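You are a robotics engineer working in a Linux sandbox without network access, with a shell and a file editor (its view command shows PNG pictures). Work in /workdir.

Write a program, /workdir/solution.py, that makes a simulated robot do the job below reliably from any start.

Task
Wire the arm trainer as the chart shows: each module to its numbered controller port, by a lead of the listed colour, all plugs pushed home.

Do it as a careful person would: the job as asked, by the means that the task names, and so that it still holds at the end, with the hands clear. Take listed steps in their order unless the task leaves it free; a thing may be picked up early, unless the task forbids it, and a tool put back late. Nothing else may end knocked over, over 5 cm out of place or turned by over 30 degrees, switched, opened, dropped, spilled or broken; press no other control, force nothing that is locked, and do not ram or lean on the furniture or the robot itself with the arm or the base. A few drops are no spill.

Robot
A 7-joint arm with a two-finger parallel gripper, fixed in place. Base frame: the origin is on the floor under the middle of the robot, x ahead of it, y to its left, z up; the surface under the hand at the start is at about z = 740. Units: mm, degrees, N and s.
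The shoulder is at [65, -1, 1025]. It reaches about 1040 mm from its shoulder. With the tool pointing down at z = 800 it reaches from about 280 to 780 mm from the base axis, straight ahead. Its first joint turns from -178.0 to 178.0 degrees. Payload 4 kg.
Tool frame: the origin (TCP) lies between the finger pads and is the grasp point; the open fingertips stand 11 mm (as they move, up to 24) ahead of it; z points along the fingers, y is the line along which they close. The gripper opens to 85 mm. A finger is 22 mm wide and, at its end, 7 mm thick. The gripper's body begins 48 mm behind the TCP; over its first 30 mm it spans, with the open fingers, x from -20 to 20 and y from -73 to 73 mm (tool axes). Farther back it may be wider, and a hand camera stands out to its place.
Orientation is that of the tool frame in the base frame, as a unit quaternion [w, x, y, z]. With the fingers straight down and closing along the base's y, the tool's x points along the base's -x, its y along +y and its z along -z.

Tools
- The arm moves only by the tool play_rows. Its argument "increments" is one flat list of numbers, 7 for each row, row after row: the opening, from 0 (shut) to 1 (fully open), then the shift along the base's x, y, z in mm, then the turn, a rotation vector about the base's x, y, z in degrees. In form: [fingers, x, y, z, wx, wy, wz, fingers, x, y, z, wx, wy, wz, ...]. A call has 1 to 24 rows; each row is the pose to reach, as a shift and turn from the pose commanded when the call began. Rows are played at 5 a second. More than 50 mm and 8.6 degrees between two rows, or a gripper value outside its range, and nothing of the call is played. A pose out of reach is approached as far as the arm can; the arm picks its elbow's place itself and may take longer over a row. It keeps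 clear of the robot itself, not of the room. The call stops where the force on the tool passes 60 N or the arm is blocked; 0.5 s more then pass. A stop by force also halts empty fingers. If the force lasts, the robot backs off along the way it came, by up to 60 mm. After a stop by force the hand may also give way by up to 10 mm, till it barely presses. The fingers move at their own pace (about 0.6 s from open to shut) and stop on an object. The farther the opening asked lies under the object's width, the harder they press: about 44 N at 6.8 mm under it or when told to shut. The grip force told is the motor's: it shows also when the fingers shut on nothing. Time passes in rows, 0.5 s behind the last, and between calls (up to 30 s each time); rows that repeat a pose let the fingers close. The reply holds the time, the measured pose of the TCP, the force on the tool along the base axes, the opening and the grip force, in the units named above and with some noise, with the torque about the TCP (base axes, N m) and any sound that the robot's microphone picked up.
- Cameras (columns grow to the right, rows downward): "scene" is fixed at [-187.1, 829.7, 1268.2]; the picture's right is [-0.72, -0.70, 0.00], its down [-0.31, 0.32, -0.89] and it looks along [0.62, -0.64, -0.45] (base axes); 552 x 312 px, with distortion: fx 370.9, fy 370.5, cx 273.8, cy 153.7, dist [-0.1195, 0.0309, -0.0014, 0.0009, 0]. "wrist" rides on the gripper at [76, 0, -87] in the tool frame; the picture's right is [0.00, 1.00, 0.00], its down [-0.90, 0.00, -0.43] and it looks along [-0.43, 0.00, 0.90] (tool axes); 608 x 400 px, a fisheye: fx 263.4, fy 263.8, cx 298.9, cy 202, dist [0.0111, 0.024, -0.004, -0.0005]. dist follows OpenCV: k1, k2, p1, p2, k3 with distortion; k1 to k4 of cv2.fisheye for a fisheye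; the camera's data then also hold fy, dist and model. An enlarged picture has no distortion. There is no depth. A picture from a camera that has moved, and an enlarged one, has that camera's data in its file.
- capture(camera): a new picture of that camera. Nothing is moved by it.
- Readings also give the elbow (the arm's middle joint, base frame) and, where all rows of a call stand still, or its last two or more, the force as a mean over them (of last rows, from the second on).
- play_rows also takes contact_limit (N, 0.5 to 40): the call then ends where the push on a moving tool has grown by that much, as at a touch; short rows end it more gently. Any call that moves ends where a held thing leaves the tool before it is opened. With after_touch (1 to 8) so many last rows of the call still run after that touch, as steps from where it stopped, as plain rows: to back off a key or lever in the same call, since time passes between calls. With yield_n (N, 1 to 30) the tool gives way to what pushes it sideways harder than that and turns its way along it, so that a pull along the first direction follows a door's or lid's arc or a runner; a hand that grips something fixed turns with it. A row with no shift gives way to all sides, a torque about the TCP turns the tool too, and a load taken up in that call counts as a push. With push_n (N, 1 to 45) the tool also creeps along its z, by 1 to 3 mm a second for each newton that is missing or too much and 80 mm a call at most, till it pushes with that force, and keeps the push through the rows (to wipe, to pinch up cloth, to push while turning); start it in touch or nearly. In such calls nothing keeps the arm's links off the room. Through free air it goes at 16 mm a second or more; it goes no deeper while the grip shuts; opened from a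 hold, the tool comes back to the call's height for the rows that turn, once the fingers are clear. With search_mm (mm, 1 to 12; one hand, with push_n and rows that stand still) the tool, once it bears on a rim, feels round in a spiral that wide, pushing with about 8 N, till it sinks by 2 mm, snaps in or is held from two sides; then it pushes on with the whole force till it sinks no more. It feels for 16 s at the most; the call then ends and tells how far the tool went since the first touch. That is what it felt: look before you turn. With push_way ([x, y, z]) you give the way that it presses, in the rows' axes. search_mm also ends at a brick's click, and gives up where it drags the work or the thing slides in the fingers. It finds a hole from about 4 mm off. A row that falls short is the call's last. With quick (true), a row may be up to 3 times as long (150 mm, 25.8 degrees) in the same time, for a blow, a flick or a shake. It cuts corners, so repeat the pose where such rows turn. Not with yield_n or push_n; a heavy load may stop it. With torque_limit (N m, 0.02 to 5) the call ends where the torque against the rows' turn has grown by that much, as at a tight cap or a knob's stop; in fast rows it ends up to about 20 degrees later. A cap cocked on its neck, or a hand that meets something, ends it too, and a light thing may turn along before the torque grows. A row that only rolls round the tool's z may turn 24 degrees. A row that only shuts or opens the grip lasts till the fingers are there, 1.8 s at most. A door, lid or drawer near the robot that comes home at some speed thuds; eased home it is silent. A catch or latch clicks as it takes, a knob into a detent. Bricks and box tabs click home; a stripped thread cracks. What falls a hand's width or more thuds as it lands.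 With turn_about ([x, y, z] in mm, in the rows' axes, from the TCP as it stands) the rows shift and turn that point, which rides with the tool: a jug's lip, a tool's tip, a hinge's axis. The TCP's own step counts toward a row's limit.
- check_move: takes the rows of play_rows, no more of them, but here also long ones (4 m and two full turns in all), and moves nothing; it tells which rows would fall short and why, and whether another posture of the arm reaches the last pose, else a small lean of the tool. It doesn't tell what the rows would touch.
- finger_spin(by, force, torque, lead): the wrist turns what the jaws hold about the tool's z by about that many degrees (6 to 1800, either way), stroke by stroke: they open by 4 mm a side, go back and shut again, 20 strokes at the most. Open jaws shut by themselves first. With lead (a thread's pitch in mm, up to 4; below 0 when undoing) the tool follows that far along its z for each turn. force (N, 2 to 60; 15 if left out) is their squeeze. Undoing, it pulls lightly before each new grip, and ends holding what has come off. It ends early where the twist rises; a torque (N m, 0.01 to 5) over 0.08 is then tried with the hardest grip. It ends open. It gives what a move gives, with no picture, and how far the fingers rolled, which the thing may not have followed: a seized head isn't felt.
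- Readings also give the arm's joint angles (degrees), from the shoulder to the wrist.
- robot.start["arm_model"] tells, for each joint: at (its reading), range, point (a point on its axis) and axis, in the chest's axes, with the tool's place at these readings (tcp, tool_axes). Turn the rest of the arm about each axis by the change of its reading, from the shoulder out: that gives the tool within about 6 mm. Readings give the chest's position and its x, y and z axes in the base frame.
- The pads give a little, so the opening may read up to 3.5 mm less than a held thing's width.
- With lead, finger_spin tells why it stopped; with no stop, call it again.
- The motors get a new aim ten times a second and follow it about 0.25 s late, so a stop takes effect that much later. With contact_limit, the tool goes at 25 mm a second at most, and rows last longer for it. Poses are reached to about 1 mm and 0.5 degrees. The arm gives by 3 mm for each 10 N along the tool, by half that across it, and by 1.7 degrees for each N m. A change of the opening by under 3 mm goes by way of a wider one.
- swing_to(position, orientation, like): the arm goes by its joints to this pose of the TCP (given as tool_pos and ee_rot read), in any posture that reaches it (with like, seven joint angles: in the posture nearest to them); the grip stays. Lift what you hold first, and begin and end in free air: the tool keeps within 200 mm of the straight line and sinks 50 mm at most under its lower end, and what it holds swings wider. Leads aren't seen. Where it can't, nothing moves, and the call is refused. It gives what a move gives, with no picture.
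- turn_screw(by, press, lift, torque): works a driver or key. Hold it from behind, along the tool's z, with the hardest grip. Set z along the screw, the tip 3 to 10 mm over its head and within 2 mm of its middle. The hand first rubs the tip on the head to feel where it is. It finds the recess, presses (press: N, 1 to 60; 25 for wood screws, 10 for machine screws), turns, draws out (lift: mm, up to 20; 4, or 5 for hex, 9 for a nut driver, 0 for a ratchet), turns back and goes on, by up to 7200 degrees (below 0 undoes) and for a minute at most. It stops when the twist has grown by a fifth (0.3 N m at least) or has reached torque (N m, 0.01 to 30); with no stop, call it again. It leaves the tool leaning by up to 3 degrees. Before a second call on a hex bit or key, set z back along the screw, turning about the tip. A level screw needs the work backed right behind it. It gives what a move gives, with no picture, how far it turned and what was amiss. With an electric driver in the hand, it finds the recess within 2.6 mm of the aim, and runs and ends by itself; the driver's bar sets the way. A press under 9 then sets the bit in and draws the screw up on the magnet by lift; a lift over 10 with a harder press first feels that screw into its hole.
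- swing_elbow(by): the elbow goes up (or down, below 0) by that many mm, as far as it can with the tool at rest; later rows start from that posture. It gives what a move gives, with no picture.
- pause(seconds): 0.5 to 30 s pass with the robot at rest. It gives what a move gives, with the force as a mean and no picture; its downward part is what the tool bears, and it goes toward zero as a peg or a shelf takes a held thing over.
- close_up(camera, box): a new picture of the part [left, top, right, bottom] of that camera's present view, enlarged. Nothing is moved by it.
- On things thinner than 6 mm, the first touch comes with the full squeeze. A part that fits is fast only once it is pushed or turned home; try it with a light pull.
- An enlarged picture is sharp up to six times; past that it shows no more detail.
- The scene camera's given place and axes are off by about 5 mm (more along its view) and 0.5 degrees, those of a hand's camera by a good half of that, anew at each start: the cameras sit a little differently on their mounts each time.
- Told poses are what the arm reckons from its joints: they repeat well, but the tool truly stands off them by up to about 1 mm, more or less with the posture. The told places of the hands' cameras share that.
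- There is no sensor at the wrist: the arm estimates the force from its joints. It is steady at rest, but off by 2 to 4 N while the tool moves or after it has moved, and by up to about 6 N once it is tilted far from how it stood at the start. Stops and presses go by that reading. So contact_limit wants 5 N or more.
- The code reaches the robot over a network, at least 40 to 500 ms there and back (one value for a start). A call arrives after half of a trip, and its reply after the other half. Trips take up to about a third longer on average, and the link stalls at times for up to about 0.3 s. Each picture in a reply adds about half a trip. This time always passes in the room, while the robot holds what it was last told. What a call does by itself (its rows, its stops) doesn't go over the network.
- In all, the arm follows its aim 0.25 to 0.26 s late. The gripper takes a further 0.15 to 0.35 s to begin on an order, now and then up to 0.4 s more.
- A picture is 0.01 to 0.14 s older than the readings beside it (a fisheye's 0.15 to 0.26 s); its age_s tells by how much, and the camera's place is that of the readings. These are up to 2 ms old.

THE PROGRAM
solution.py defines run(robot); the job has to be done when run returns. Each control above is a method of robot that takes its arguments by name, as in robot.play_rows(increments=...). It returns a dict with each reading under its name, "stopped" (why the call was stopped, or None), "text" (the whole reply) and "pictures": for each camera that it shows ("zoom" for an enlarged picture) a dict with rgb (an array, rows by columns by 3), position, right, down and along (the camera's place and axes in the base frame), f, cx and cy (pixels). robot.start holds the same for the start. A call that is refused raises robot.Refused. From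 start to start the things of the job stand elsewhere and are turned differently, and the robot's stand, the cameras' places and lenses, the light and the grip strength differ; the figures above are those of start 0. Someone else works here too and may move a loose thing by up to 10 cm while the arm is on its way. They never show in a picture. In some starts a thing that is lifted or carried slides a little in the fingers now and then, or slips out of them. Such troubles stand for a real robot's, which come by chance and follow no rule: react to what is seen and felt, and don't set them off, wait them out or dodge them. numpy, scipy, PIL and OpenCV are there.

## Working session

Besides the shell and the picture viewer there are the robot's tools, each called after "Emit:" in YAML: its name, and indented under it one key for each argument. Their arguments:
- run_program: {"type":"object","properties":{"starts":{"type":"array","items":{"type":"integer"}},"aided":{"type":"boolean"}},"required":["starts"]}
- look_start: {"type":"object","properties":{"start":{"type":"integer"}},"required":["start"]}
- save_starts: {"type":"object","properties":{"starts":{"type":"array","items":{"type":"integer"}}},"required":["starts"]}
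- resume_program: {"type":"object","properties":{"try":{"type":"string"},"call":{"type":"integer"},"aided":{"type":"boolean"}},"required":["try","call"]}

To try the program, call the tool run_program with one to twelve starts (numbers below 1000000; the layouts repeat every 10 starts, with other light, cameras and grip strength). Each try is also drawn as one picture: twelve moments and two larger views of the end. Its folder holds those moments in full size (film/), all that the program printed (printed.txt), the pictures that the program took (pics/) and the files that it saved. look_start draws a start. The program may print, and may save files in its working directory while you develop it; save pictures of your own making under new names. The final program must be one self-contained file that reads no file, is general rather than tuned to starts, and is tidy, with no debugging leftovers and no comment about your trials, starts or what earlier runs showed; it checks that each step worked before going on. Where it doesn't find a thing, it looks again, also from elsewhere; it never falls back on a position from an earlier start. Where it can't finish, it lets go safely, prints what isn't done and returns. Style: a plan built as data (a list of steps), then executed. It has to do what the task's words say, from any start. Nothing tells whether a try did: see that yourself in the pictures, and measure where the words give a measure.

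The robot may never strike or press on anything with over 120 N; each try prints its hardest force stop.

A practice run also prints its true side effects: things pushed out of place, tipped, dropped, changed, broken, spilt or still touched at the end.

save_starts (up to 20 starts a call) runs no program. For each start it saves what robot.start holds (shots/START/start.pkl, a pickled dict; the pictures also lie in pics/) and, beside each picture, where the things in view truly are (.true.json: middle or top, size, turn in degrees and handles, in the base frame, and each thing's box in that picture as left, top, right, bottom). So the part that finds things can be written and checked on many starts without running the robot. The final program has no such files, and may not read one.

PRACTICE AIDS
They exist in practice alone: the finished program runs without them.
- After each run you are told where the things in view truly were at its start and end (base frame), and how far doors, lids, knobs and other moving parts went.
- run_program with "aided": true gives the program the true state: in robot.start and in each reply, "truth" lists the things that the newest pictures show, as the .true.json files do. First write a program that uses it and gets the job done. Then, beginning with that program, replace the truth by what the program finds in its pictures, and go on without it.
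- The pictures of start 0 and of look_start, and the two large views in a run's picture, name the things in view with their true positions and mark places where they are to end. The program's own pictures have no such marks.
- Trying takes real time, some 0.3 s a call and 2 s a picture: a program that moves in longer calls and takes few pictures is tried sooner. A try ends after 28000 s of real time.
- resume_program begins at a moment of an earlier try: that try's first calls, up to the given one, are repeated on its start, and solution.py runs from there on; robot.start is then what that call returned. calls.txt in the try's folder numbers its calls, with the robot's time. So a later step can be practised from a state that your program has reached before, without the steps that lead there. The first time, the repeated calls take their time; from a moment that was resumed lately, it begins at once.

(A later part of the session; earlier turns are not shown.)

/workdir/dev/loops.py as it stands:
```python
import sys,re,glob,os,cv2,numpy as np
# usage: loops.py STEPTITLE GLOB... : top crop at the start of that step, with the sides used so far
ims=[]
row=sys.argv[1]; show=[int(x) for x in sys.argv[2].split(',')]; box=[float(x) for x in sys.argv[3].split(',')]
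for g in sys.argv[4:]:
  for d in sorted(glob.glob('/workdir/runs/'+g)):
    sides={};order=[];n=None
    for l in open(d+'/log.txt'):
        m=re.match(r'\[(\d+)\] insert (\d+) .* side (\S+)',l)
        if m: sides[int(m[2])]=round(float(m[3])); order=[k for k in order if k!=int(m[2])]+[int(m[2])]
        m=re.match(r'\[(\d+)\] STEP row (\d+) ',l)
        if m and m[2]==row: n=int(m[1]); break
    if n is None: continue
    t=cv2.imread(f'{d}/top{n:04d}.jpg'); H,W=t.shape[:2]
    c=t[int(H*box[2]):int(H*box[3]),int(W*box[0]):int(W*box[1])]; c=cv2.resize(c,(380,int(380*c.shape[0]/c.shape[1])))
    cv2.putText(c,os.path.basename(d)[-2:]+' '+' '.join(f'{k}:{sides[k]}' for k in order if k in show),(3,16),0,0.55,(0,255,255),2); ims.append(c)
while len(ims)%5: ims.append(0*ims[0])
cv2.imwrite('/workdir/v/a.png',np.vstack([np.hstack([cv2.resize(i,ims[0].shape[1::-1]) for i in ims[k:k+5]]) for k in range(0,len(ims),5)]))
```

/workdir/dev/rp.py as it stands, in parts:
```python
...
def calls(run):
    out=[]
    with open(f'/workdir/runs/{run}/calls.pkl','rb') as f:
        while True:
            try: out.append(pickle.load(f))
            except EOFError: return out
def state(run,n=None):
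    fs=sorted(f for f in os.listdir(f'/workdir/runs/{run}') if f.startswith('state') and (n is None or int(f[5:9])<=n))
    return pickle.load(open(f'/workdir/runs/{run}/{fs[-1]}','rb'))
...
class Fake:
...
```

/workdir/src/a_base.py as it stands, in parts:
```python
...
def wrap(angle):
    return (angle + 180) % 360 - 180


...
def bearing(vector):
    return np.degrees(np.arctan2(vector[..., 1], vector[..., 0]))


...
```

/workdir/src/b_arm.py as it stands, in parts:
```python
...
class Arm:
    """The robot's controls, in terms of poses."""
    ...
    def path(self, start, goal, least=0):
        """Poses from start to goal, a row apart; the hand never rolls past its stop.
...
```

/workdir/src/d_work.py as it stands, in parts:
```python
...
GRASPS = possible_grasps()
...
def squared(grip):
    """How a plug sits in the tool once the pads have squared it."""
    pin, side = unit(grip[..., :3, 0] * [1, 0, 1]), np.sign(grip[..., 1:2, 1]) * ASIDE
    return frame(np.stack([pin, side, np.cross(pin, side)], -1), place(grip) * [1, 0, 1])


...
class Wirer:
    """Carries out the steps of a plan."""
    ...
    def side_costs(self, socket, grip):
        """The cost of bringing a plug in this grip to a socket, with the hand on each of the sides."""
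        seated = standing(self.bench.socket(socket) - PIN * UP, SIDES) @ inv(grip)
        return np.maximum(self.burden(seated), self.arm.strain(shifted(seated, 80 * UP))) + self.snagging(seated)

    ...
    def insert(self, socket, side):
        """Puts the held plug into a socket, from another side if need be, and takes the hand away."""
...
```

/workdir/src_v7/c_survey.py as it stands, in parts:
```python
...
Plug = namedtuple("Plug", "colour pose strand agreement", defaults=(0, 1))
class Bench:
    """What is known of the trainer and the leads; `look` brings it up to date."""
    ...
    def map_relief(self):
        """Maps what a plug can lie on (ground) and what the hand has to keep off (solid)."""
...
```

View /workdir/v/a.png

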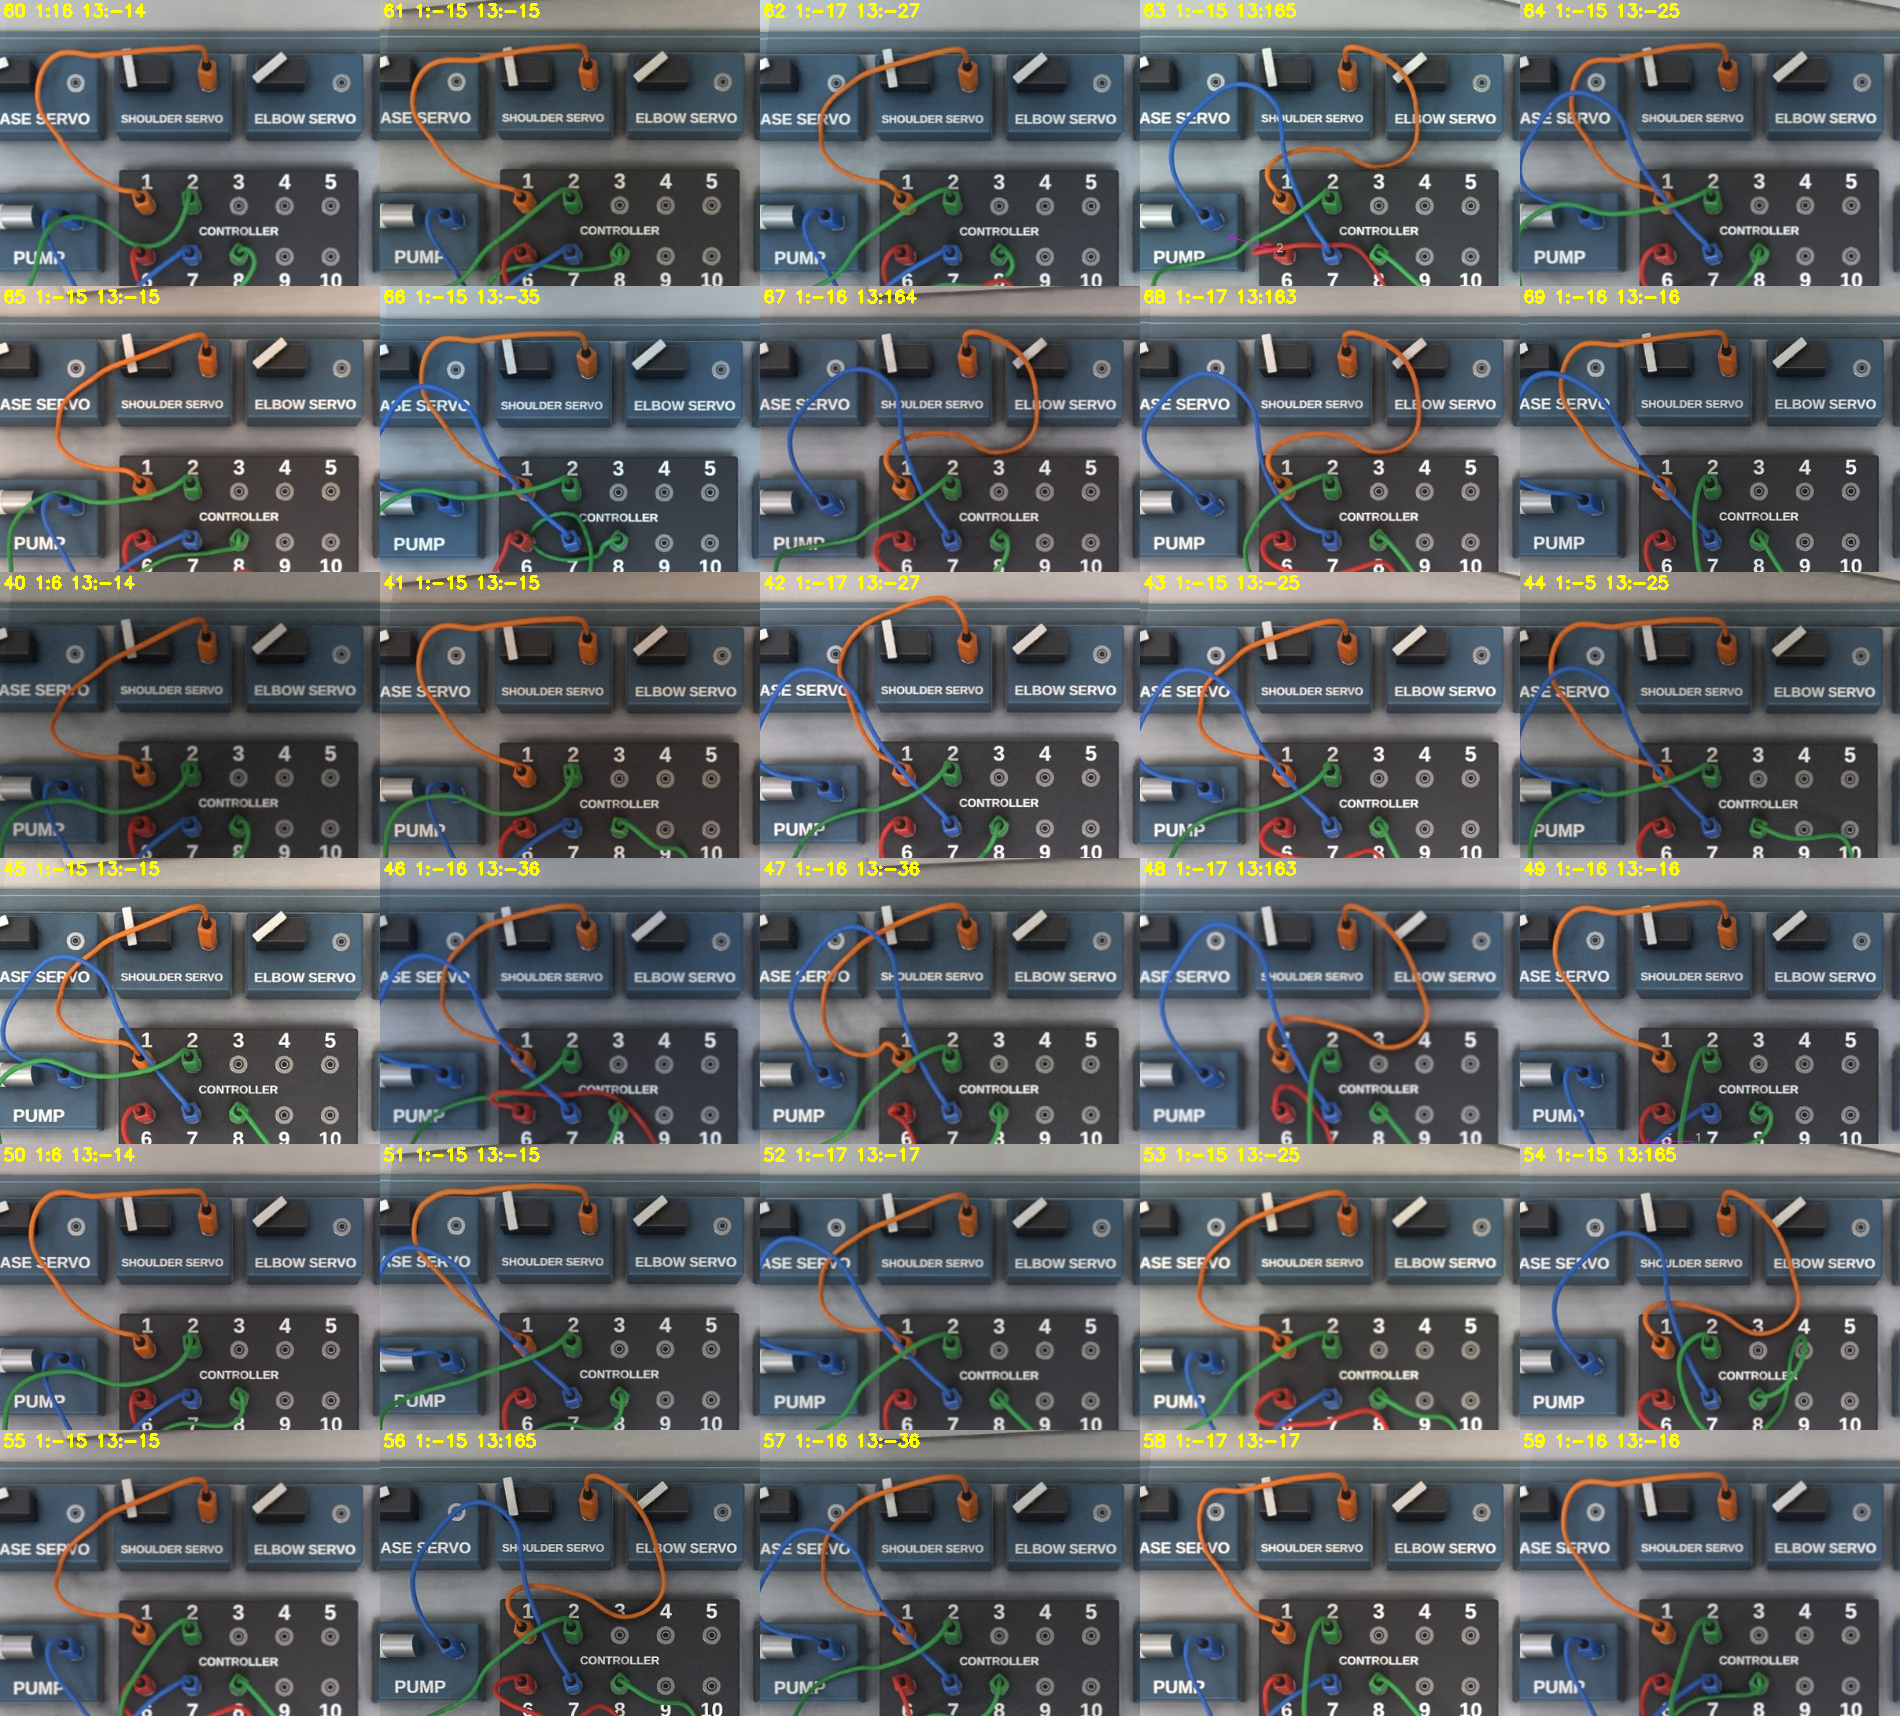

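```bash
cd /workdir/dev; cat > sides.py <<'E'
import sys; sys.path.insert(0,'/workdir/dev')
from rp import *
import re
sock=int(sys.argv[1])
print('     ',' '.join(f'{a:4d}' for a in range(-180,180,20)))
for run in ['024_start6%d'%k for k in range(10)]:
    L=open(f'/workdir/runs/{run}/log.txt').read()
    m=re.search(r'\[(\d+)\] insert %d .* side (\S+)'%sock,L); n=int(m[1])
    c=calls(run); st=state(run,n)
    b=S.Bench.__new__(S.Bench); b.arm=S.Arm(Fake(c,0)); st.pop('mount'); b.__dict__.update(st); b.seated={k:S.Plug(*p) for k,p in b.seated.items()}; b.map_relief()
    w=S.Wirer(b.arm,b,[]); w.snagging=lambda t:0
    grip=S.squared(inv(S.GRASPS.tool[7]))
    cost=w.side_costs(sock,grip); rel=S.wrap(S.SIDES-S.bearing(b.deck[:3,0]))
    print(run[-2:],'  ',' '.join(f'{min(cost[abs(S.wrap(rel-a))<10].min(),999):4.0f}' for a in range(-180,180,20)),' used',m[2])
E
python sides.py 13; python sides.py 11; python summ.py '024*' | cut -c1-330
```

```text
      -180 -160 -140 -120 -100  -80  -60  -40  -20    0   20   40   60   80  100  120  140  160
60       2    8   80  999  999   10    8    8    1   11  999  999  999  999  999  999  999    8  used -13.81
61       2    8   68  999  999   10    8    8    1   13  999  999  999  999  999  999  999    8  used -15.18
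62       2    8   68  999  999    5    8    8    8  999  999  999  999  999  999  999  999   13  used -27.27
63       1    8   68  999  999    4    8    8    8  999  999  999  999  999  999  999  999    6  used 164.56
64       1    8   81  999  999    3    8    8    7  999  999  999  999  999  999  999  999    5  used -25.12
65       1    8   80  999  999    5    8    8    1    4  999  999  999  999  999  999  999    5  used -15.27
66       2    8   69  999  999    3    8    8   11  999  999  999  999  999  999  999  999    6  used -35.40
67       1    8   69  999  999    4    8    8   11  999  999  999  999  999  999  999  999   11  used 164.43
68       2    5   80  999  999    6    8    8    3    5  999  999  999  999  999  999  999    7  used 163.29
69       2    8   80  999  999   10    8    8    1    8  999  999  999  999  999  999  999    9  used -16.02
      -180 -160 -140 -120 -100  -80  -60  -40  -20    0   20   40   60   80  100  120  140  160
60       3    8   80  105  999  999   11    8    1    0  999  999  999  999  999  999  999  999  used 6.21
61       2    8   80  111  999  999   10    8    1    0  999  999  999  999  999  999  999  999  used 4.84
62       1    5   68  999  999    9    9   10    2    3  999  999  999  999  999  999  999   16  used 172.73
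63       1    8  103  110  999    8   69    8    1    4  999  999  999  999  999  999  999    8  used 174.56
64       2    8   80  999  999    6    8    8    1    0  999  999  999  999  999  999  999    5  used 4.91
65       2    8   80  999  999    9   10    8    3    0   10  999  999  999  999  999  999    5  used 4.74
66       1    8   80  111  999    6    8    8    1    9  999  999  999  999  999  999  999    7  used 174.60
67       1    8  103  111  999    7    9    8    1   11  999  999  999  999  999  999  999   11  used 174.43
68       2    5   80  999  999    9    6    9    1    0   11  999  999  999  999  999  999    8  used 13.27
69       2    5   80  111  999  999    9    9    1    0  999  999  999  999  999  999  999  999  used 3.98
024_start60 SWING13
  24@50s row8 : P26(-276,-53,h0)g5 lay(51,12,h16) I12/176.[-0.0] SWING49 P55(40,-31,h30)g15 I4/146.[-0.3]
  76@183s row6 : P78(-275,-19,h-0)g5 lay(-305,-46,h-179) I0/6.[-0.0] P106(-301,-42,h-179)g10 I14/-4.[-0.4]
  130@328s row1 : P132(-275,52,h0)g7 lay(-296,-71,h-164) I1/16.[-0.6] P160(-300,-61,h-167)g10 I13/-14.[0.2]
  182@469s row7 : P184(-276,124,h-0)g9 lay(-366,29,h-164) I18/6.[-0.1] P212(-361,27,h164)g10 I2/6n.[-0.2?]
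  237@612s row2 : P239(275,53,h180)g27 lay(-267,121,h56) put(-397,-74,h-134) P258(-270,121,h93)g10 lay(-364,-73,h-164) I10/-34wxxx.[0.2] P301(-350,-91,h-168)g12 I3/6.[0.1]
  323@836s row3 : P325(275,125,h180)g110 lay(-267,121,h56) put(-397,-74,h-134) SWING339 P345(-275,109,h94)g10 lay(-357,37,h-164) **351 a move was stopped: stopped in row 7: th** **352 in letting go the lead is caught** <355 thud stopped> P363(-315,-47,h162)g12 lay(-340,3,h-149) I11/6w..w SWEEP393.[1.5] <411 pop> I11/-34w.[1.6] <
  526@1320s row5 : P528(-275,-127,h0)g7 lay(304,68,h-14) I15/166.[-0.3] P556(297,52,h-8)g15 I9/-34.[-0.0]
  577@1454s row10: P579(276,-164,h180)g18 lay(278,110,h76) I16/-44.[0.2] SWING605 P611(240,112,h59)g67 put(261,109,h106) HOOKED625 HOOKED630 HOOKED635 UNPLUG642 <647 pop> lay(319,87,h58) I16/-67w.[0.1] P673(322,47,h150)g24 **679 a move was stopped: stopped in row 9: th** put(322,47,h150) P692(275,10,h-167)g97 OVER692 **695 the f
  767@1974s row4 : P769(262,-121,h176)g18 lay(284,54,h-2) I7/-177wn.[-0.6?] P797(267,46,h-1)g10 I17/-57.[0.2]
  818@2102s row9 : P820(266,-49,h177)g34 lay(-258,-143,h-62) put(-394,113,h118) P839(-261,-119,h-42)g9 lay(387,101,h28) I19/-87.[0.5] P867(317,74,h-29)g14 I6/-77.[0.4] SWING885
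  END cpu 201.82 real 5057.13 t 2307.0
024_start61 SWING13
  24@51s row8 : P26(-276,-54,h-0)g5 lay(-263,-81,h-165) I12/-5.[-0.6] P53(-248,-86,h-170)g34 put(43,19,h15) SWING63 P69(41,21,h30)g10 I4/145.[-0.2]
  90@230s row6 : P92(-276,18,h0)g5 lay(-306,-73,h-165) I0/15.[-0.8] P119(-306,-72,h-151)g16 I14/-5.[-0.4]
  141@369s row1 : P143(-276,52,h-0)g10 lay(-305,63,h180) I1/-15.[-0.8] P171(-306,79,h167)g10 I13/-15.[-0.1]
  195@512s row7 : P197(-276,123,h0)g9 lay(-365,20,h-165) I18/5.[-0.1] P225(-359,21,h165)g11 I2/5nxnxn.[-0.5?]
  256@666s row2 : P258(275,53,h180)g27 lay(-398,-87,h-125) put(-263,105,h45) SWING273 P279(-264,106,h16)g5 lay(-365,-48,h180) I10/-15w.[-0.3] SWING302 P308(-372,-68,h173)g7 I3/5.[-0.2]
  330@883s row3 : P332(274,125,h179)g22 lay(-291,139,h65) put(-391,-74,h-135) P352(-295,122,h104)g10 lay(-365,71,h180) I11/5w I11/-15w.[-0.1] P384(-346,58,h152)g5 I5/-15.[-0.3]
  405@1099s row5 : P407(-276,-127,h0)g5 lay(314,120,h-0) I15/165.wn.[0.3] P443(287,107,h23)g15 I9/-35.[-0.6]
  464@1254s row10: P466(275,-164,h180)g18 lay(297,86,h30) I8/-85n.[-0.2?] P495(241,56,h0)g41 put(288,77,h45) P510(285,77,h15)g16 I16/-35.[-0.7] SWING528
  532@1443s row4 : P534(275,-92,h-180)g35 lay(-258,-143,h-70) put(-356,130,h120) P553(-359,132,h102)g10 lay(314,-84,h-45) I17/175.[-0.0] P581(316,-83,h-51)g10 I7/175wnxnxnxnxnxnxn SHORT621 SHORT622x I7/-85wn.w SWEEP641 I7/155w.w SWEEP662n SHORT669xwx.w SWEEP689.w. **711 the plug doesn't go in** put(316,-83,h-51) P725(312,-75,h-2
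  747@1922s row9 : P749(276,-14,h-178)g34 lay(-260,-141,h-65) put(-382,122,h105) P768(-265,-118,h-45)g9 lay(381,139,h30) I19/-85w.[-0.4?] SWING791 P797(317,107,h-9)g14 I6/-75.[-0.2]
  END cpu 179.81 real 4953.32 t 2131.8
024_start62 SWING13
  24@43s row8 : P26(-275,-53,h0)g10 lay(51,9,h13) I12/173.[0.3] SWING49 P55(30,-30,h31)g10 I4/143.[-0.2]
  76@158s row6 : P78(-275,19,h0)g10 lay(-308,-44,h178) I0/3.[-1.1] P105(-311,-53,h-159)g11 I14/-17.[-1.1]
  127@280s row1 : P129(-276,91,h0)g5 lay(-303,74,h178) I1/-17.[-0.8] SWING151 P157(-304,55,h175)g12 I13/-27.[-1.1]
  179@400s row7 : P181(-276,124,h0)g7 lay(-363,67,h178) I18/3.[-0.5] P209(-351,68,h147)g11 I2/3n.[-0.7?]
  233@525s row2 : P235(271,51,h180)g20 lay(-260,131,h58) put(-386,-68,h-152) P255(-381,-69,h-157)g5 lay(-360,-77,h-167) I10/-27w.[-0.1] P283(-357,-109,h-166)g7 OVER283 I3/-7.[-0.8]
  305@710s row3 : P307(274,123,h180)g108 lay(-268,140,h58) put(-393,-59,h-152) SWING321 P327(-389,-60,h-162)g5 lay(42,0,h-32) I11/173w.[-0.2] P355(38,3,h-32)g5 I5/-17w.[-0.9]
  376@873s row5 : P378(-276,-125,h0)g5 lay(308,84,h-2) I15/173.[-0.0] SWING401 P407(264,70,h12)g16 I9/-37w.[-0.6]
  428@999s row10: P430(274,-164,h-180)g28 lay(-390,-130,h-117) put(-268,106,h43) P450(-268,108,h31)g5 lay(300,92,h28) I8/-87.[-0.8] SWING473 P479(242,56,h2)g50 put(282,76,h73) P494(279,77,h34)g17 I16/-47.[-0.7]
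  515@1216s row4 : P517(275,-92,h-180)g76 lay(-400,-135,h-117) put(-267,122,h43) P538(-269,123,h40)g0 lay(274,85,h13) I7/-177wn.[-0.0?] SWING562 P568(243,72,h9)g15 I17/-67.[-1.5]
  589@1397s row9 : P591(273,-22,h179)g20 lay(-274,142,h63) put(-395,-93,h-137) P610(-283,134,h90)g10 lay(378,131,h28) I19/-77w.[-0.9] P638(305,100,h-7)g12 I6/-87w.[-0.5] SWING656
  END cpu 158.71 real 3699.68 t 1579.2
024_start63
  23@40s row8 : P25(-276,-53,h-0)g5 lay(60,2,h60) I12/-175.[1.1] <50 pop>w.[1.6] <64 pop>w.[0.9] P81(42,-49,h108)g15 I4/145.[-0.1]
  102@197s row6 : P104(-276,19,h0)g10 lay(-306,-71,h-165) I0/-5.[0.6?] P131(-296,-67,h-158)g11 I14/-15w.[0.7]
  153@321s row1 : P155(-275,90,h0)g5 lay(-305,64,h180) I1/-15.[0.6] SWING178 P184(-305,53,h175)g12 I13/165n.[0.3]
  205@445s row7 : P207(-276,125,h0)g7 lay(-347,124,h150) I18/-65.[0.9] <232 pop>w.[0.7] SWING244 P250(-345,123,h146)g5 I2/-75w.[1.0] <271 pop>w.[1.0]
  286@620s row2 : P288(275,54,h179)g20 lay(-257,140,h60) put(-391,-88,h-150) P308(-258,128,h84)g10 lay(-365,-46,h180) I10/-15x.[0.1] P341(-349,-66,h152)g15 I3/-5.[0.5]
  362@810s row3 : P364(274,123,h-180)g108 lay(-257,140,h60) put(-391,-88,h-150) SWING378 P384(-276,106,h96)g10 lay(43,2,h-30) I11/175w.wn.[0.7] SWING415 P421(18,6,h-74)g41 put(51,11,h-31) P436(53,7,h-28)g16 I5/-26w.[0.0]
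  457@1032s row5 : P459(-276,-125,h1)g5 lay(315,84,h-1) I15/174.[1.4] <484 pop>w.[0.4] SWING496 P502(258,73,h14)g16 I9/-36w.[0.3]
  523@1179s row10: P525(274,-164,h180)g28 lay(-393,-132,h-116) put(-279,107,h44) P545(-281,107,h34)g5 lay(281,102,h29) I8/-156.[1.0] <571 pop>w.[1.5] <585 pop>w SWEEP587.[1.1] SWING603 P609(243,82,h40)g55 put(289,59,h-1) P624(289,59,h3)g10 I16/-46.[0.3]
  645@1451s row4 : P647(274,-91,h179)g35 lay(-387,-138,h-116) put(-262,124,h44) P667(-264,122,h41)g0 lay(281,67,h-1) I7/-176wnxn.[1.9] <697 pop>w SWEEP699n.[1.0?] SWING715 P721(239,57,h11)g15 I17/-66.[0.4]
  743@1665s row9 : P745(275,-19,h180)g27 lay(-385,-141,h-116) put(-271,98,h44) P765(-272,99,h34)g5 lay(383,134,h29) I19/-86.[0.4] P793(284,75,h10)g10 I6/-86wn.[0.9] <813 pop>w SWEEP815n.[1.0] <833 pop>w SWEEP835.[1.0] SWING851
  END cpu 179.72 real 4387.23 t 1913.5
024_start64 SWING13
  24@49s row8 : P26(-275,-53,h-0)g5 lay(34,11,h-0) I12/175.[-0.1] SWING49 P55(7,-31,h37)g16 I4/145w.[-0.6]
  76@182s row6 : P78(-276,19,h0)g5 lay(-306,-39,h180) I0/5.[0.1] P105(-306,-45,h-176)g10 I14/-15.[-0.6]
  127@318s row1 : P129(-276,53,h0)g5 lay(-305,63,h180) I1/-15.[-0.5] P157(-319,73,h156)g14 I13/-25.[-0.6]
  179@456s row7 : P181(-276,125,h0)g7 lay(-365,20,h-165) I18/5.[-0.7] P209(-360,25,h166)g10 I2/-75.[-0.2]
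  231@595s row2 : P233(275,54,h180)g20 lay(-273,147,h60) put(-391,-56,h-150) P253(-273,132,h97)g10 lay(-340,11,h150) I10/-25.[-0.3] SWING276 P282(-335,-13,h113)g14 I3/-5.[-0.8]
  303@801s row3 : P305(274,124,h180)g22 lay(-273,147,h60) put(-391,-56,h-150) P326(-266,103,h68)g10 lay(-365,71,h180) I11/5x I11/-5w.[2.5] <360 pop>.[0.9] P377(-322,64,h-177)g15 I5/-25.[-0.3]
  399@1050s row5 : P401(-276,-125,h1)g5 lay(314,104,h-0) I15/165.[-0.1] SWING424 P430(280,91,h19)g10 I9/-75. <444 pop>w SWEEP446.[1.3] <464 pop>w.[-0.7]
  479@1238s row10: P481(275,-163,h-180)g28 lay(-259,-100,h-60) put(-391,130,h150) P500(-250,-84,h-33)g7 lay(280,120,h75) I16/-35.[-0.8] SWING523 P529(249,56,h52)g12 I8/145.[-0.2]
  550@1430s row4 : P552(275,-91,h180)g35 lay(264,138,h105) put(339,-143,h-45) P572(290,122,h76)g5 lay(305,-92,h-45) I17/175.[0.1] P600(287,-85,h-65)g14 I7/-25wn.[-0.7]
  622@1627s row9 : P624(274,19,h-180)g27 lay(-259,-100,h-60) put(-391,130,h150) P643(-271,-57,h-63)g14 lay(381,137,h30) I19/-85.[-0.3] SWING666 P672(308,94,h41)g12 I6/-85.[-0.3]
  END cpu 158.33 real 3837.56 t 1831.5
024_start65
  23@41s row8 : P25(-275,-53,h0)g5 lay(34,11,h-0) I12/175.[-0.3] P53(8,-25,h40)g16 I4/145w.[-0.6]
  74@158s row6 : P76(-275,19,h0)g10 lay(-306,-72,h-165) I0/15.[-0.7] P103(-306,-74,h-152)g16 I14/-5.[-0.5]
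  125@283s row1 : P127(-275,91,h-0)g10 lay(-305,63,h180) I1/-15.[-0.6] P155(-306,52,h175)g12 I13/-15.[-1.1]
  177@409s row7 : P179(-275,125,h0)g7 lay(-365,21,h-165) I18/5.[-0.5] SWING203 P209(-359,25,h164)g12 I2/-5n.[-0.6?]
  231@541s row2 : P233(276,53,h180)g27 lay(-264,145,h55) put(-399,-47,h-135) P252(-270,143,h91)g10 lay(-365,-64,h165) I10/-15w.[-0.6] SWING275 P281(-347,-81,h129)g9 I3/5.[-0.8]
  302@723s row3 : P304(275,124,h180)g20 lay(-264,145,h55) put(-399,-47,h-135) P323(-276,134,h96)g11 lay(-365,72,h180) I11/5.[-0.0] P351(-338,56,h158)g6 I5/-25.[-0.5]
  372@903s row5 : P374(-275,-125,h-1)g5 lay(314,120,h-0) I15/175.w.[-0.7] SWING405 P411(280,115,h34)g15 I9/-35.[-0.3]
  433@1045s row10: P435(275,-164,h180)g28 lay(299,137,h105) put(373,-144,h-45) SWING450 P456(311,119,h76)g5 lay(289,77,h-0) I8/155wn.[1.1?] P484(258,53,h48)g17 I16/-35.[-0.4]
  505@1226s row4 : P507(275,-54,h180)g20 lay(265,137,h105) put(338,-144,h-45) SWING522 P528(285,61,h112)g5 lay(339,-76,h-45) I17/175.[-0.1] P556(281,-37,h-29)g14 OVER556 OPENING559 OPENING562 **562 the fingers didn't close on the plug alo** P570(294,-36,h-26)g13 I7/-25wnxnxn.[-0.2]
  602@1462s row9 : P604(284,-1,h162)g34 OVER604 **607 the fingers landed on something** P615(275,18,h179)g27 OVER615 **618 the fingers landed on something** P626(283,-0,h162)g97 OVER626 **629 the fingers landed on something** P637(276,18,h178)g20 OVER637 **640 the fingers landed on something** P648(283,-1,h162)g60 OVER648 lay(33
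  END cpu 181.37 real 3712.87 t 1741.1
024_start66
  23@40s row8 : P25(-275,-53,h-0)g10 lay(59,2,h60) I12/-175.[-0.6] SWING48 UNPLUG52 <57 pop> lay(-264,-80,h-165) I12/-5w.[-0.6] P83(-234,-64,h-172)g27 put(42,19,h15) P98(30,47,h47)g10 I4/145w.[-0.7]
  119@284s row6 : P121(-275,18,h0)g10 lay(-306,-72,h-165) I0/-5w. **139 the socket isn't where it was** put(-245,157,h60) SWING148 P154(-249,149,h67)g5 OPENING157 lay(-306,-21,h165) I0/5w.[1.6] <178 pop>w SWEEP180n. **192 the socket isn't where it was** put(-398,141,h165) P206(-311,8,h-77)g76 lay(-138,106,h30) put(-391,-37,h-150
  290@700s row1 : P292(-276,54,h-4)g5 lay(-305,64,h180) I1/-15.[-0.2] P320(-316,65,h155)g13 I13/-35.[-0.3]
  341@828s row7 : P343(-276,124,h0)g7 lay(-365,22,h-165) I18/5.[-0.2] P371(-363,21,h168)g6 I2/-75wxx.[0.0]
  403@970s row2 : P405(275,52,h-180)g20 lay(-257,140,h60) put(-391,-89,h-150) P425(-263,127,h88)g11 lay(-366,-47,h180) I10/-25.[-0.2] SWING448 P454(-353,-68,h131)g7 I3/-5.[-0.5]
  475@1163s row3 : P477(275,125,h180)g110 lay(-272,148,h60) put(-391,-55,h-150) SWING492 P498(-390,-55,h-162)g10 lay(42,2,h-30) I11/175w.[-0.7] P528(44,3,h-27)g10 I5/-25w.[-0.1]
  549@1345s row5 : P551(-275,-126,h-0)g5 lay(306,76,h-0) I15/165.[-0.7] SWING574 P580(263,65,h11)g16 I9/-35.[-0.6]
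  601@1474s row10: P603(274,-164,h180)g28 lay(-393,-134,h-115) put(-280,106,h45) P623(-281,106,h34)g5 lay(280,119,h75) I16/-35.[-0.3] P651(262,64,h52)g5 I8/155.[-0.9]
  672@1655s row4 : P674(275,-92,h-180)g35 lay(-284,-133,h-70) put(-381,140,h120) P693(-284,-108,h-53)g9 lay(322,-77,h-30) I17/175.[-0.6] SWING716 P722(288,-88,h-39)g10 I7/-175wn.w SWEEP739n.w SWEEP754n. I7/-85w.[-0.4?] SWING781
  785@1908s row9 : P787(274,-20,h-179)g20 lay(-257,140,h60) put(-391,-89,h-150) P807(-267,124,h88)g10 lay(382,134,h30) I19/-85w.[-0.3] P835(317,96,h-8)g12 I6/-85.[-0.1]
  END cpu 196.36 real 4903.62 t 2102.0
024_start67 SWING13
  24@46s row8 : P26(-275,-53,h0)g5 lay(51,11,h14) I12/174.[-0.2] SWING49 P55(40,-28,h35)g10 I4/144.[0.0]
  76@165s row6 : P78(-275,18,h0)g5 lay(-306,-71,h-166) I0/4.[-0.3] P105(-298,-70,h-160)g10 I14/-16.[-0.4]
  127@291s row1 : P129(-275,90,h-0)g5 lay(-305,65,h179) I1/-16.[-0.9] P158(-306,50,h178)g12 I13/164n.[0.1] SWING176
  180@419s row7 : P182(-275,124,h-0)g7 lay(-347,124,h149) I18/-66.[0.1] SWING205 P211(-344,115,h139)g10 I2/-76.[-0.5]
  233@551s row2 : P235(276,53,h180)g20 lay(-257,141,h59) put(-392,-87,h-151) P255(-260,125,h86)g10 lay(-366,-79,h-166) I10/-26.[-0.8] P283(-352,-96,h167)g12 I3/-16.[-1.0]
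  305@740s row3 : P307(275,124,h-180)g110 lay(-257,141,h59) put(-392,-88,h-151) SWING321 P327(-264,120,h90)g10 lay(42,1,h-31) I11/174w.[0.2] P355(21,9,h-72)g19 I5/-26w.[-0.6]
  376@913s row5 : P378(-274,-127,h1)g5 lay(306,75,h-1) I15/174xxnx.[-0.0] SWING418 P424(253,62,h10)g11 I9/-76.[1.1] <444 pop>w SWEEP446.[0.6]
  465@1096s row10: P467(274,-164,h180)g28 lay(-394,-133,h-116) put(-280,106,h44) P487(-278,109,h34)g5 lay(297,83,h29) **494 a move was stopped: stopped in row 1: th** **495 in letting go the lead is caught** SWING501 P507(-342,-92,h-3)g3 lay(297,84,h29) I8/-86.[-0.2] P535(256,43,h-3)g15 I16/-46.[-0.7] SWING553
  557@1333s row4 : P559(274,-93,h179)g76 lay(-396,-147,h-116) put(-271,115,h44) P580(-270,116,h41)g5 lay(280,67,h-1) I7/174n.[1.1?] SWING603 P609(241,57,h5)g48 put(272,58,h-1) P624(251,54,h5)g16 OPENING627 I17/-76.[-0.5]
  645@1555s row9 : P647(275,-20,h180)g27 lay(-394,-133,h-116) put(-280,106,h44) SWING662 P668(-279,107,h41)g5 lay(382,133,h29) I19/-86.[-0.4] SWING691 P697(263,53,h4)g50 put(371,-147,h-31) P712(364,-137,h-42)g7 I6/-86.[-0.1]
  END cpu 178.89 real 4262.81 t 1817.0
024_start68
  23@42s row8 : P25(-276,-53,h0)g5 lay(51,10,h43) I12/-177.[-0.1] SWING48 P54(20,-33,h72)g19 I4/133.[-0.4]
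  75@165s row6 : P77(-276,19,h0)g10 lay(-307,-47,h178) I0/3.[-0.8] P104(-312,-53,h-158)g11 I14/-7w.[-0.4]
  126@295s row1 : P128(-276,91,h0)g5 lay(-304,71,h178) I1/-17.[-0.4] P155(-305,55,h175)g12 I13/163n.[-0.1] SWING173
  177@418s row7 : P179(-276,124,h0)g7 lay(-363,64,h178) I18/-57.[-1.1] SWING202 P208(-364,65,h161)g5 I2/3n.[-0.7?]
  229@552s row2 : P231(275,53,h-180)g27 lay(-392,-79,h-122) put(-268,121,h28) P252(-266,109,h42)g6 lay(-331,12,h148) I10/-27.[-0.5] SWING275 P281(-309,13,h151)g6 I3/3.[-0.5]
  302@746s row3 : P304(275,125,h180)g20 lay(-260,146,h58) put(-384,-54,h-152) P324(-384,-55,h-156)g5 lay(-340,4,h-152) I11/13w.[0.0] P352(-298,4,h-120)g16 I5/-27.[-0.8]
  374@935s row5 : P376(-276,-126,h0)g5 lay(317,112,h-2) I15/173.[-0.1] SWING399 P405(295,111,h20)g15 I9/-37.[-0.8]
  426@1065s row10: P428(275,-163,h-180)g28 lay(277,139,h103) put(344,-144,h-47) SWING443 P449(291,123,h76)g5 lay(291,87,h43) I8/-87.[0.1] P477(234,63,h-0)g11 I16/-37.[-0.6]
  498@1252s row4 : P500(275,-92,h180)g35 lay(263,138,h113) put(378,-128,h-47) SWING515 P521(280,123,h89)g5 lay(329,-75,h-47) I17/173.[-0.3] P549(316,-70,h-51)g17 I7/173wn.[-0.2?]
  571@1441s row9 : P573(275,-19,h180)g35 lay(264,107,h113) put(369,-136,h-47) P595(266,90,h135)g8 lay(377,135,h28) I19/-87w.[-0.4] P622(315,97,h-17)g19 I6/-77n.[-0.3] SWING640
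  END cpu 151.21 real 3770.56 t 1640.7
024_start69
  23@41s row8 : P25(-275,-53,h-0)g10 lay(43,2,h44) I12/-156.[0.2] SWING49 P55(34,-36,h67)g19 I4/144.[-0.4]
  76@167s row6 : P78(-276,20,h0)g5 lay(-307,-68,h-166) I0/14.[-0.1] P106(-308,-72,h-153)g16 I14/-6.[-0.2]
  128@297s row1 : P130(-275,53,h-0)g5 lay(-304,67,h179) I1/-16.[-0.6] P158(-320,73,h159)g7 I13/-16.[-0.2]
  180@424s row7 : P182(-275,125,h0)g7 lay(-365,26,h-166) I18/4.[-0.1] P210(-359,27,h163)g12 I2/-76n.[0.4?]
  232@552s row2 : P234(276,53,h180)g27 lay(-399,-81,h-126) put(-261,109,h44) SWING249 P255(-257,97,h50)g10 lay(51,10,h29) I10/174.[-0.2] SWING279 P285(49,-16,h53)g0 I3/14.[0.2]
  306@730s row3 : P308(275,124,h-180)g110 lay(-289,127,h64) put(-392,-85,h-136) SWING323 P329(-290,111,h104)g10 lay(-364,77,h179) I11/4.[1.9] <354 pop>wn.[2.1?] P371(-341,67,h149)g11 I5/-26.[-0.3]
  392@941s row5 : P394(-275,-126,h0)g5 lay(316,115,h-1) I15/164.[-1.2] P422(298,113,h21)g15 I9/-36.[-0.1]
  443@1066s row10: P445(277,-165,h180)g18 lay(300,81,h29) I8/-86.[-0.0?] P474(241,51,h-1)g41 put(291,55,h-1) P489(287,56,h-1)g5 I16/-36.[0.1]
  510@1229s row4 : P512(276,-92,h-180)g35 lay(-283,-146,h-76) put(-353,136,h104) SWING527 P533(-343,137,h109)g7 lay(322,-81,h-46) I17/174.[-0.2] P561(296,-77,h-58)g12 I7/-176wn.[0.3?]
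  583@1412s row9 : P585(277,16,h179)g34 lay(-301,-145,h-76) put(-370,136,h104) SWING600 P606(-369,137,h114)g10 lay(385,130,h44) I19/-86wn.[0.4] P634(297,69,h58)g12 I6/-76.[0.1] SWING652
  END cpu 152.61 real 3623.48 t 1606.9
```

```bash
cd /workdir/dev; python loops.py 10 5,11,9,15,13 .3,.66,.05,.75 '024*' '018*'
```

```text
(no output)
```

View /workdir/v/a.png

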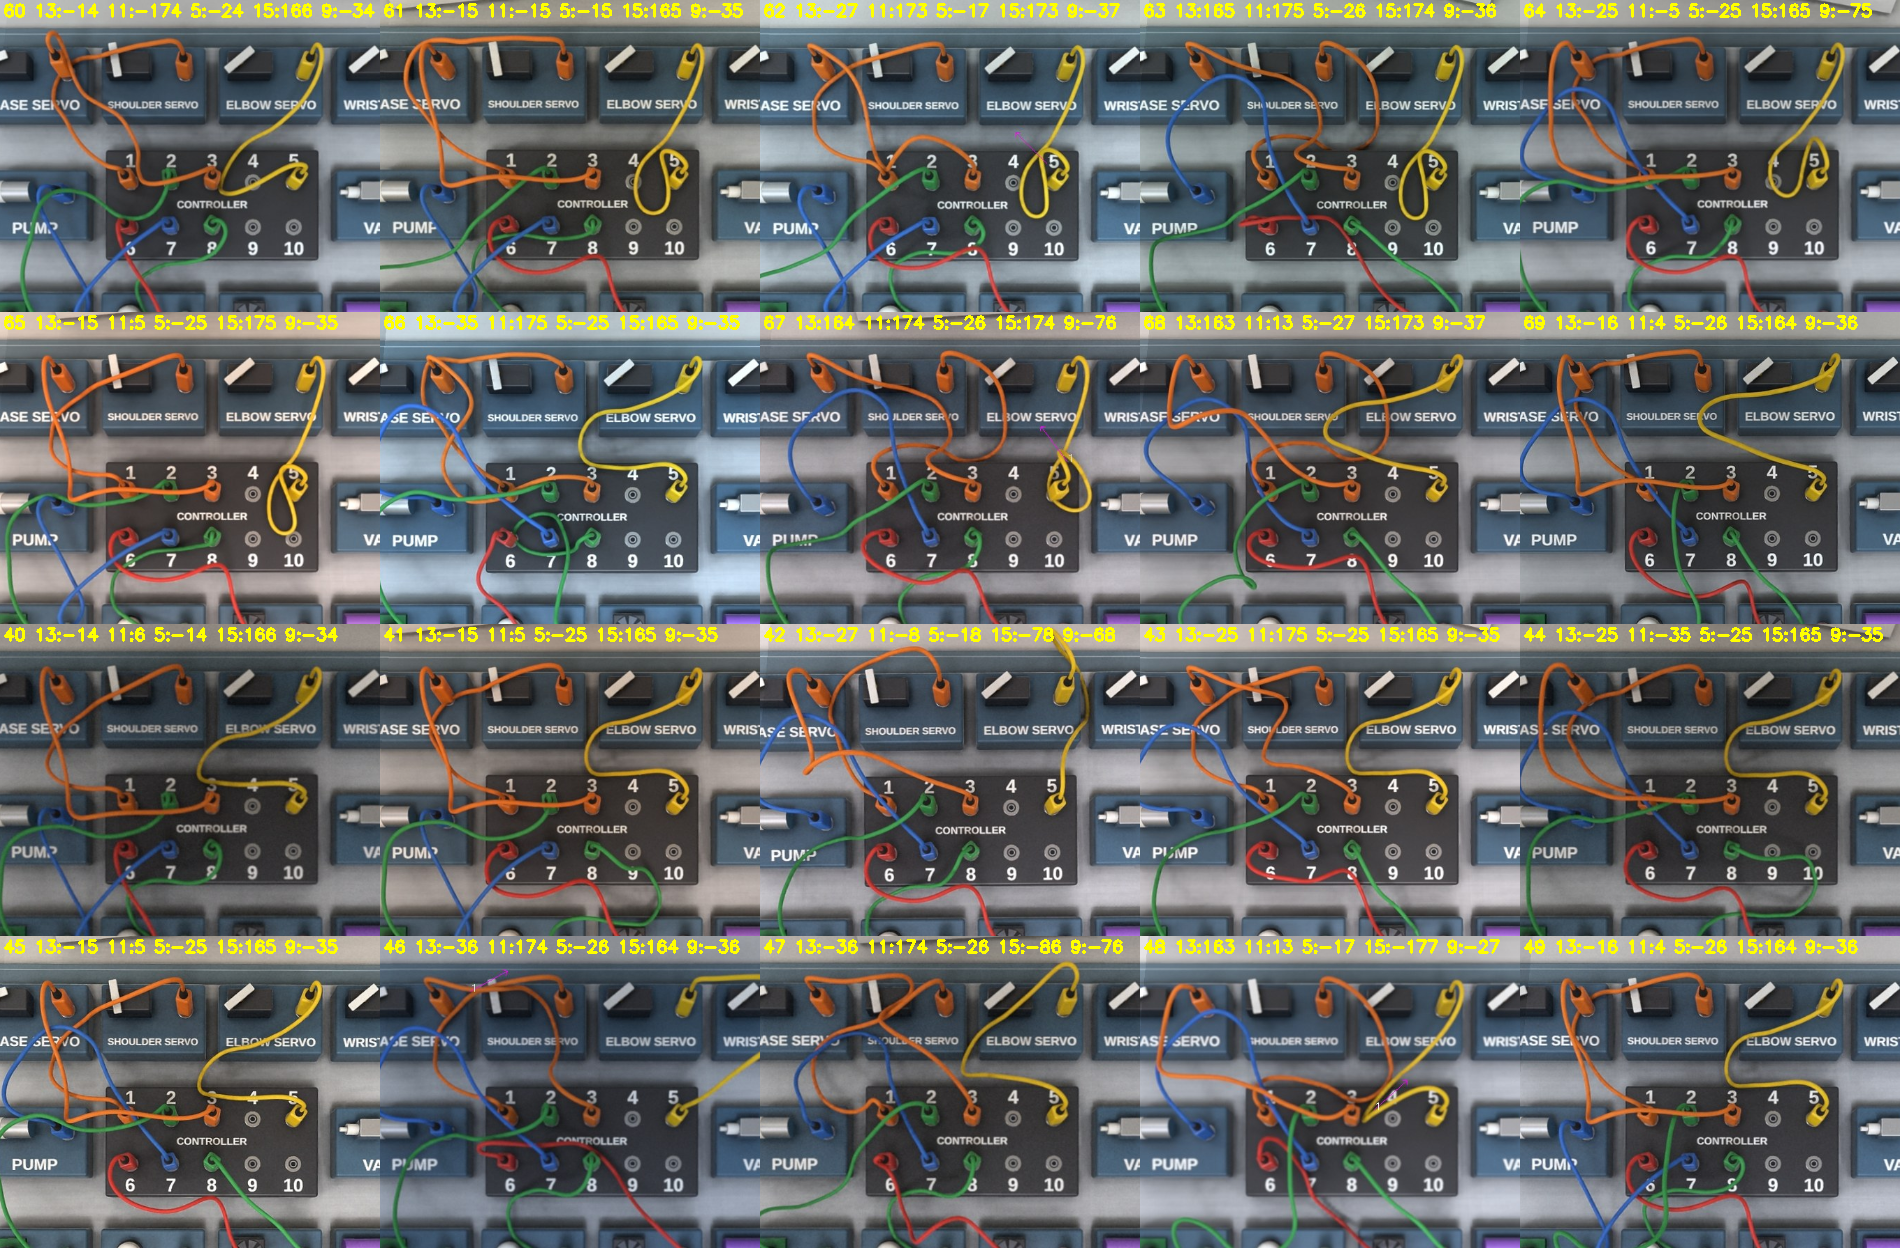

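```bash
cd /workdir/dev; diff <(sed -n '/def arch_to/,/def depth/p' ../runs/018_start40/solution.py) <(sed -n '/def arch_to/,/def depth/p' ../src/d_work.py); diff <(sed -n '/def finish/,/def lay_out/p' ../runs/018_start40/solution.py) <(sed -n '/def finish/,/def lay_out/p' ../src/d_work.py);  python summ.py '018*' | grep "row5 " | cut -c1-200;  python summ.py '020*' | grep "row5 " | cut -c1-200; python loops.py 10 5,11,9,15,13 .3,.66,.05,.75 '020*'
```

```text
8c8,15
<         self.arm.move(*shifted(poses, np.maximum(rise, 30 - self.clearance(poses))[:, None] * UP))
---
>         poses = shifted(poses, np.maximum(rise, 30 - self.clearance(poses))[:, None] * UP)
>         start = self.arm.pose
>         try:
>             self.arm.move(*poses, contact_limit=15)
>         except Trouble:
>             passed = norm(place(poses) - place(self.arm.pose), axis=1).argmin()
>             self.arm.move(*poses[:passed][::-1], start)
>             raise
10,12c10,17
<             spot = self.find_spot()
<             self.ends[step][0] = place(spot)
<             self.put_down(spot)
---
>             self.ends[step][0] = place(self.set_aside())
> 
>     def set_aside(self):
>         """Puts the held plug down where it is best gripped anew, and tells where that is."""
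>         spot = self.spots[self.best_spot(0.5 * self.tether_costs(self.tether), by_hand=True)[0]]
>         self.arch_to(spot @ inv(self.grip))
>         self.put_down(spot)
>         return spot
  360@839s row5 : P362(-275,-127,h0)g5 lay(304,68,h-14) I15/166. P388(298,52,h-7)g15 I9/-34. SWING404
  438@957s row5 : P440(-276,-126,h0)g5 lay(314,119,h-0) I15/165. P466(293,109,h21)g15 I9/-35.
  526@1194s row5 : P528(-276,-122,h0)g5 lay(330,133,h12) I15/-78. P555(266,111,h10)g7 I9/-68.
  464@1124s row5 : P466(-276,-125,h0)g5 lay(314,86,h-0) I15/165. SWING489 P495(257,71,h12)g16 I9/-35.
  438@978s row5 : P440(-275,-125,h0)g5 lay(314,103,h-0) I15/165. SWING463 P469(274,86,h19)g16 I9/-35.
  371@803s row5 : P373(-275,-126,h0)g5 lay(314,69,h-15) I15/165. SWING395 P401(299,59,h-5)g15 I9/-35.
  388@860s row5 : P390(-276,-125,h-0)g5 lay(306,76,h-1) **396 a move was stopped: stopped in row 4: th** put(-382,24,h164) SWING405 P411(-255,-156,h-26)g7 lay(306,76,h-1) I15/164. SWING432 P438(264,69
  375@829s row5 : P377(-276,-126,h-0)g5 lay(332,118,h14) I15/-86. P403(241,85,h7)g48 put(297,67,h29) P417(298,80,h10)g10 I9/-76.
  437@976s row5 : P439(-275,-127,h0)g5 lay(318,111,h-2) I15/-177. SWING460 P466(292,101,h15)g10 OPENING469 I9/-27.
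  365@828s row5 : P367(-275,-127,h0)g5 lay(316,116,h-1) I15/164. SWING388 P394(288,102,h19)g15 I9/-36.
  366@927s row5 : P368(-276,-126,h1)g5 lay(303,67,h-14) I15/166. P395(296,48,h-8)g16 I9/-34.
  436@1128s row5 : P438(-276,-127,h1)g5 lay(322,111,h-0) I15/165. SWING460 P466(283,95,h16)g15 I9/-35.
  383@847s row5 : P385(-275,-126,h0)g5 lay(309,84,h-2) I15/173. SWING407 P413(265,72,h10)g16 I9/-37.
  378@969s row5 : P380(-276,-126,h0)g5 lay(314,86,h-0) I15/165. SWING402 P408(256,74,h13)g16 I9/-35.
  434@938s row5 : P436(-275,-126,h0)g5 lay(314,103,h-0) I15/175. SWING458 P464(285,94,h16)g10 I9/-75.
  361@791s row5 : P363(-276,-126,h0)g5 lay(314,68,h-15) I15/165. SWING385 P391(300,61,h-4)g15 I9/-35.
  380@873s row5 : P382(-276,-126,h0)g5 lay(305,77,h-0) I15/175. SWING404 P410(250,64,h7)g15 I9/-35.
  401@864s row5 : P403(-275,-126,h0)g5 lay(324,126,h14) I15/-86. P430(241,85,h9)g50 put(297,66,h29) P444(300,79,h9)g10 I9/-76.
  455@1003s row5 : P457(-276,-126,h-0)g5 lay(307,70,h-17) I15/163. SWING481 P487(264,65,h7)g16 I9/-37.
  367@887s row5 : P369(-276,-126,h-0)g5 lay(316,115,h-1) I15/164. SWING393 P399(292,107,h20)g15 I9/-36.
```

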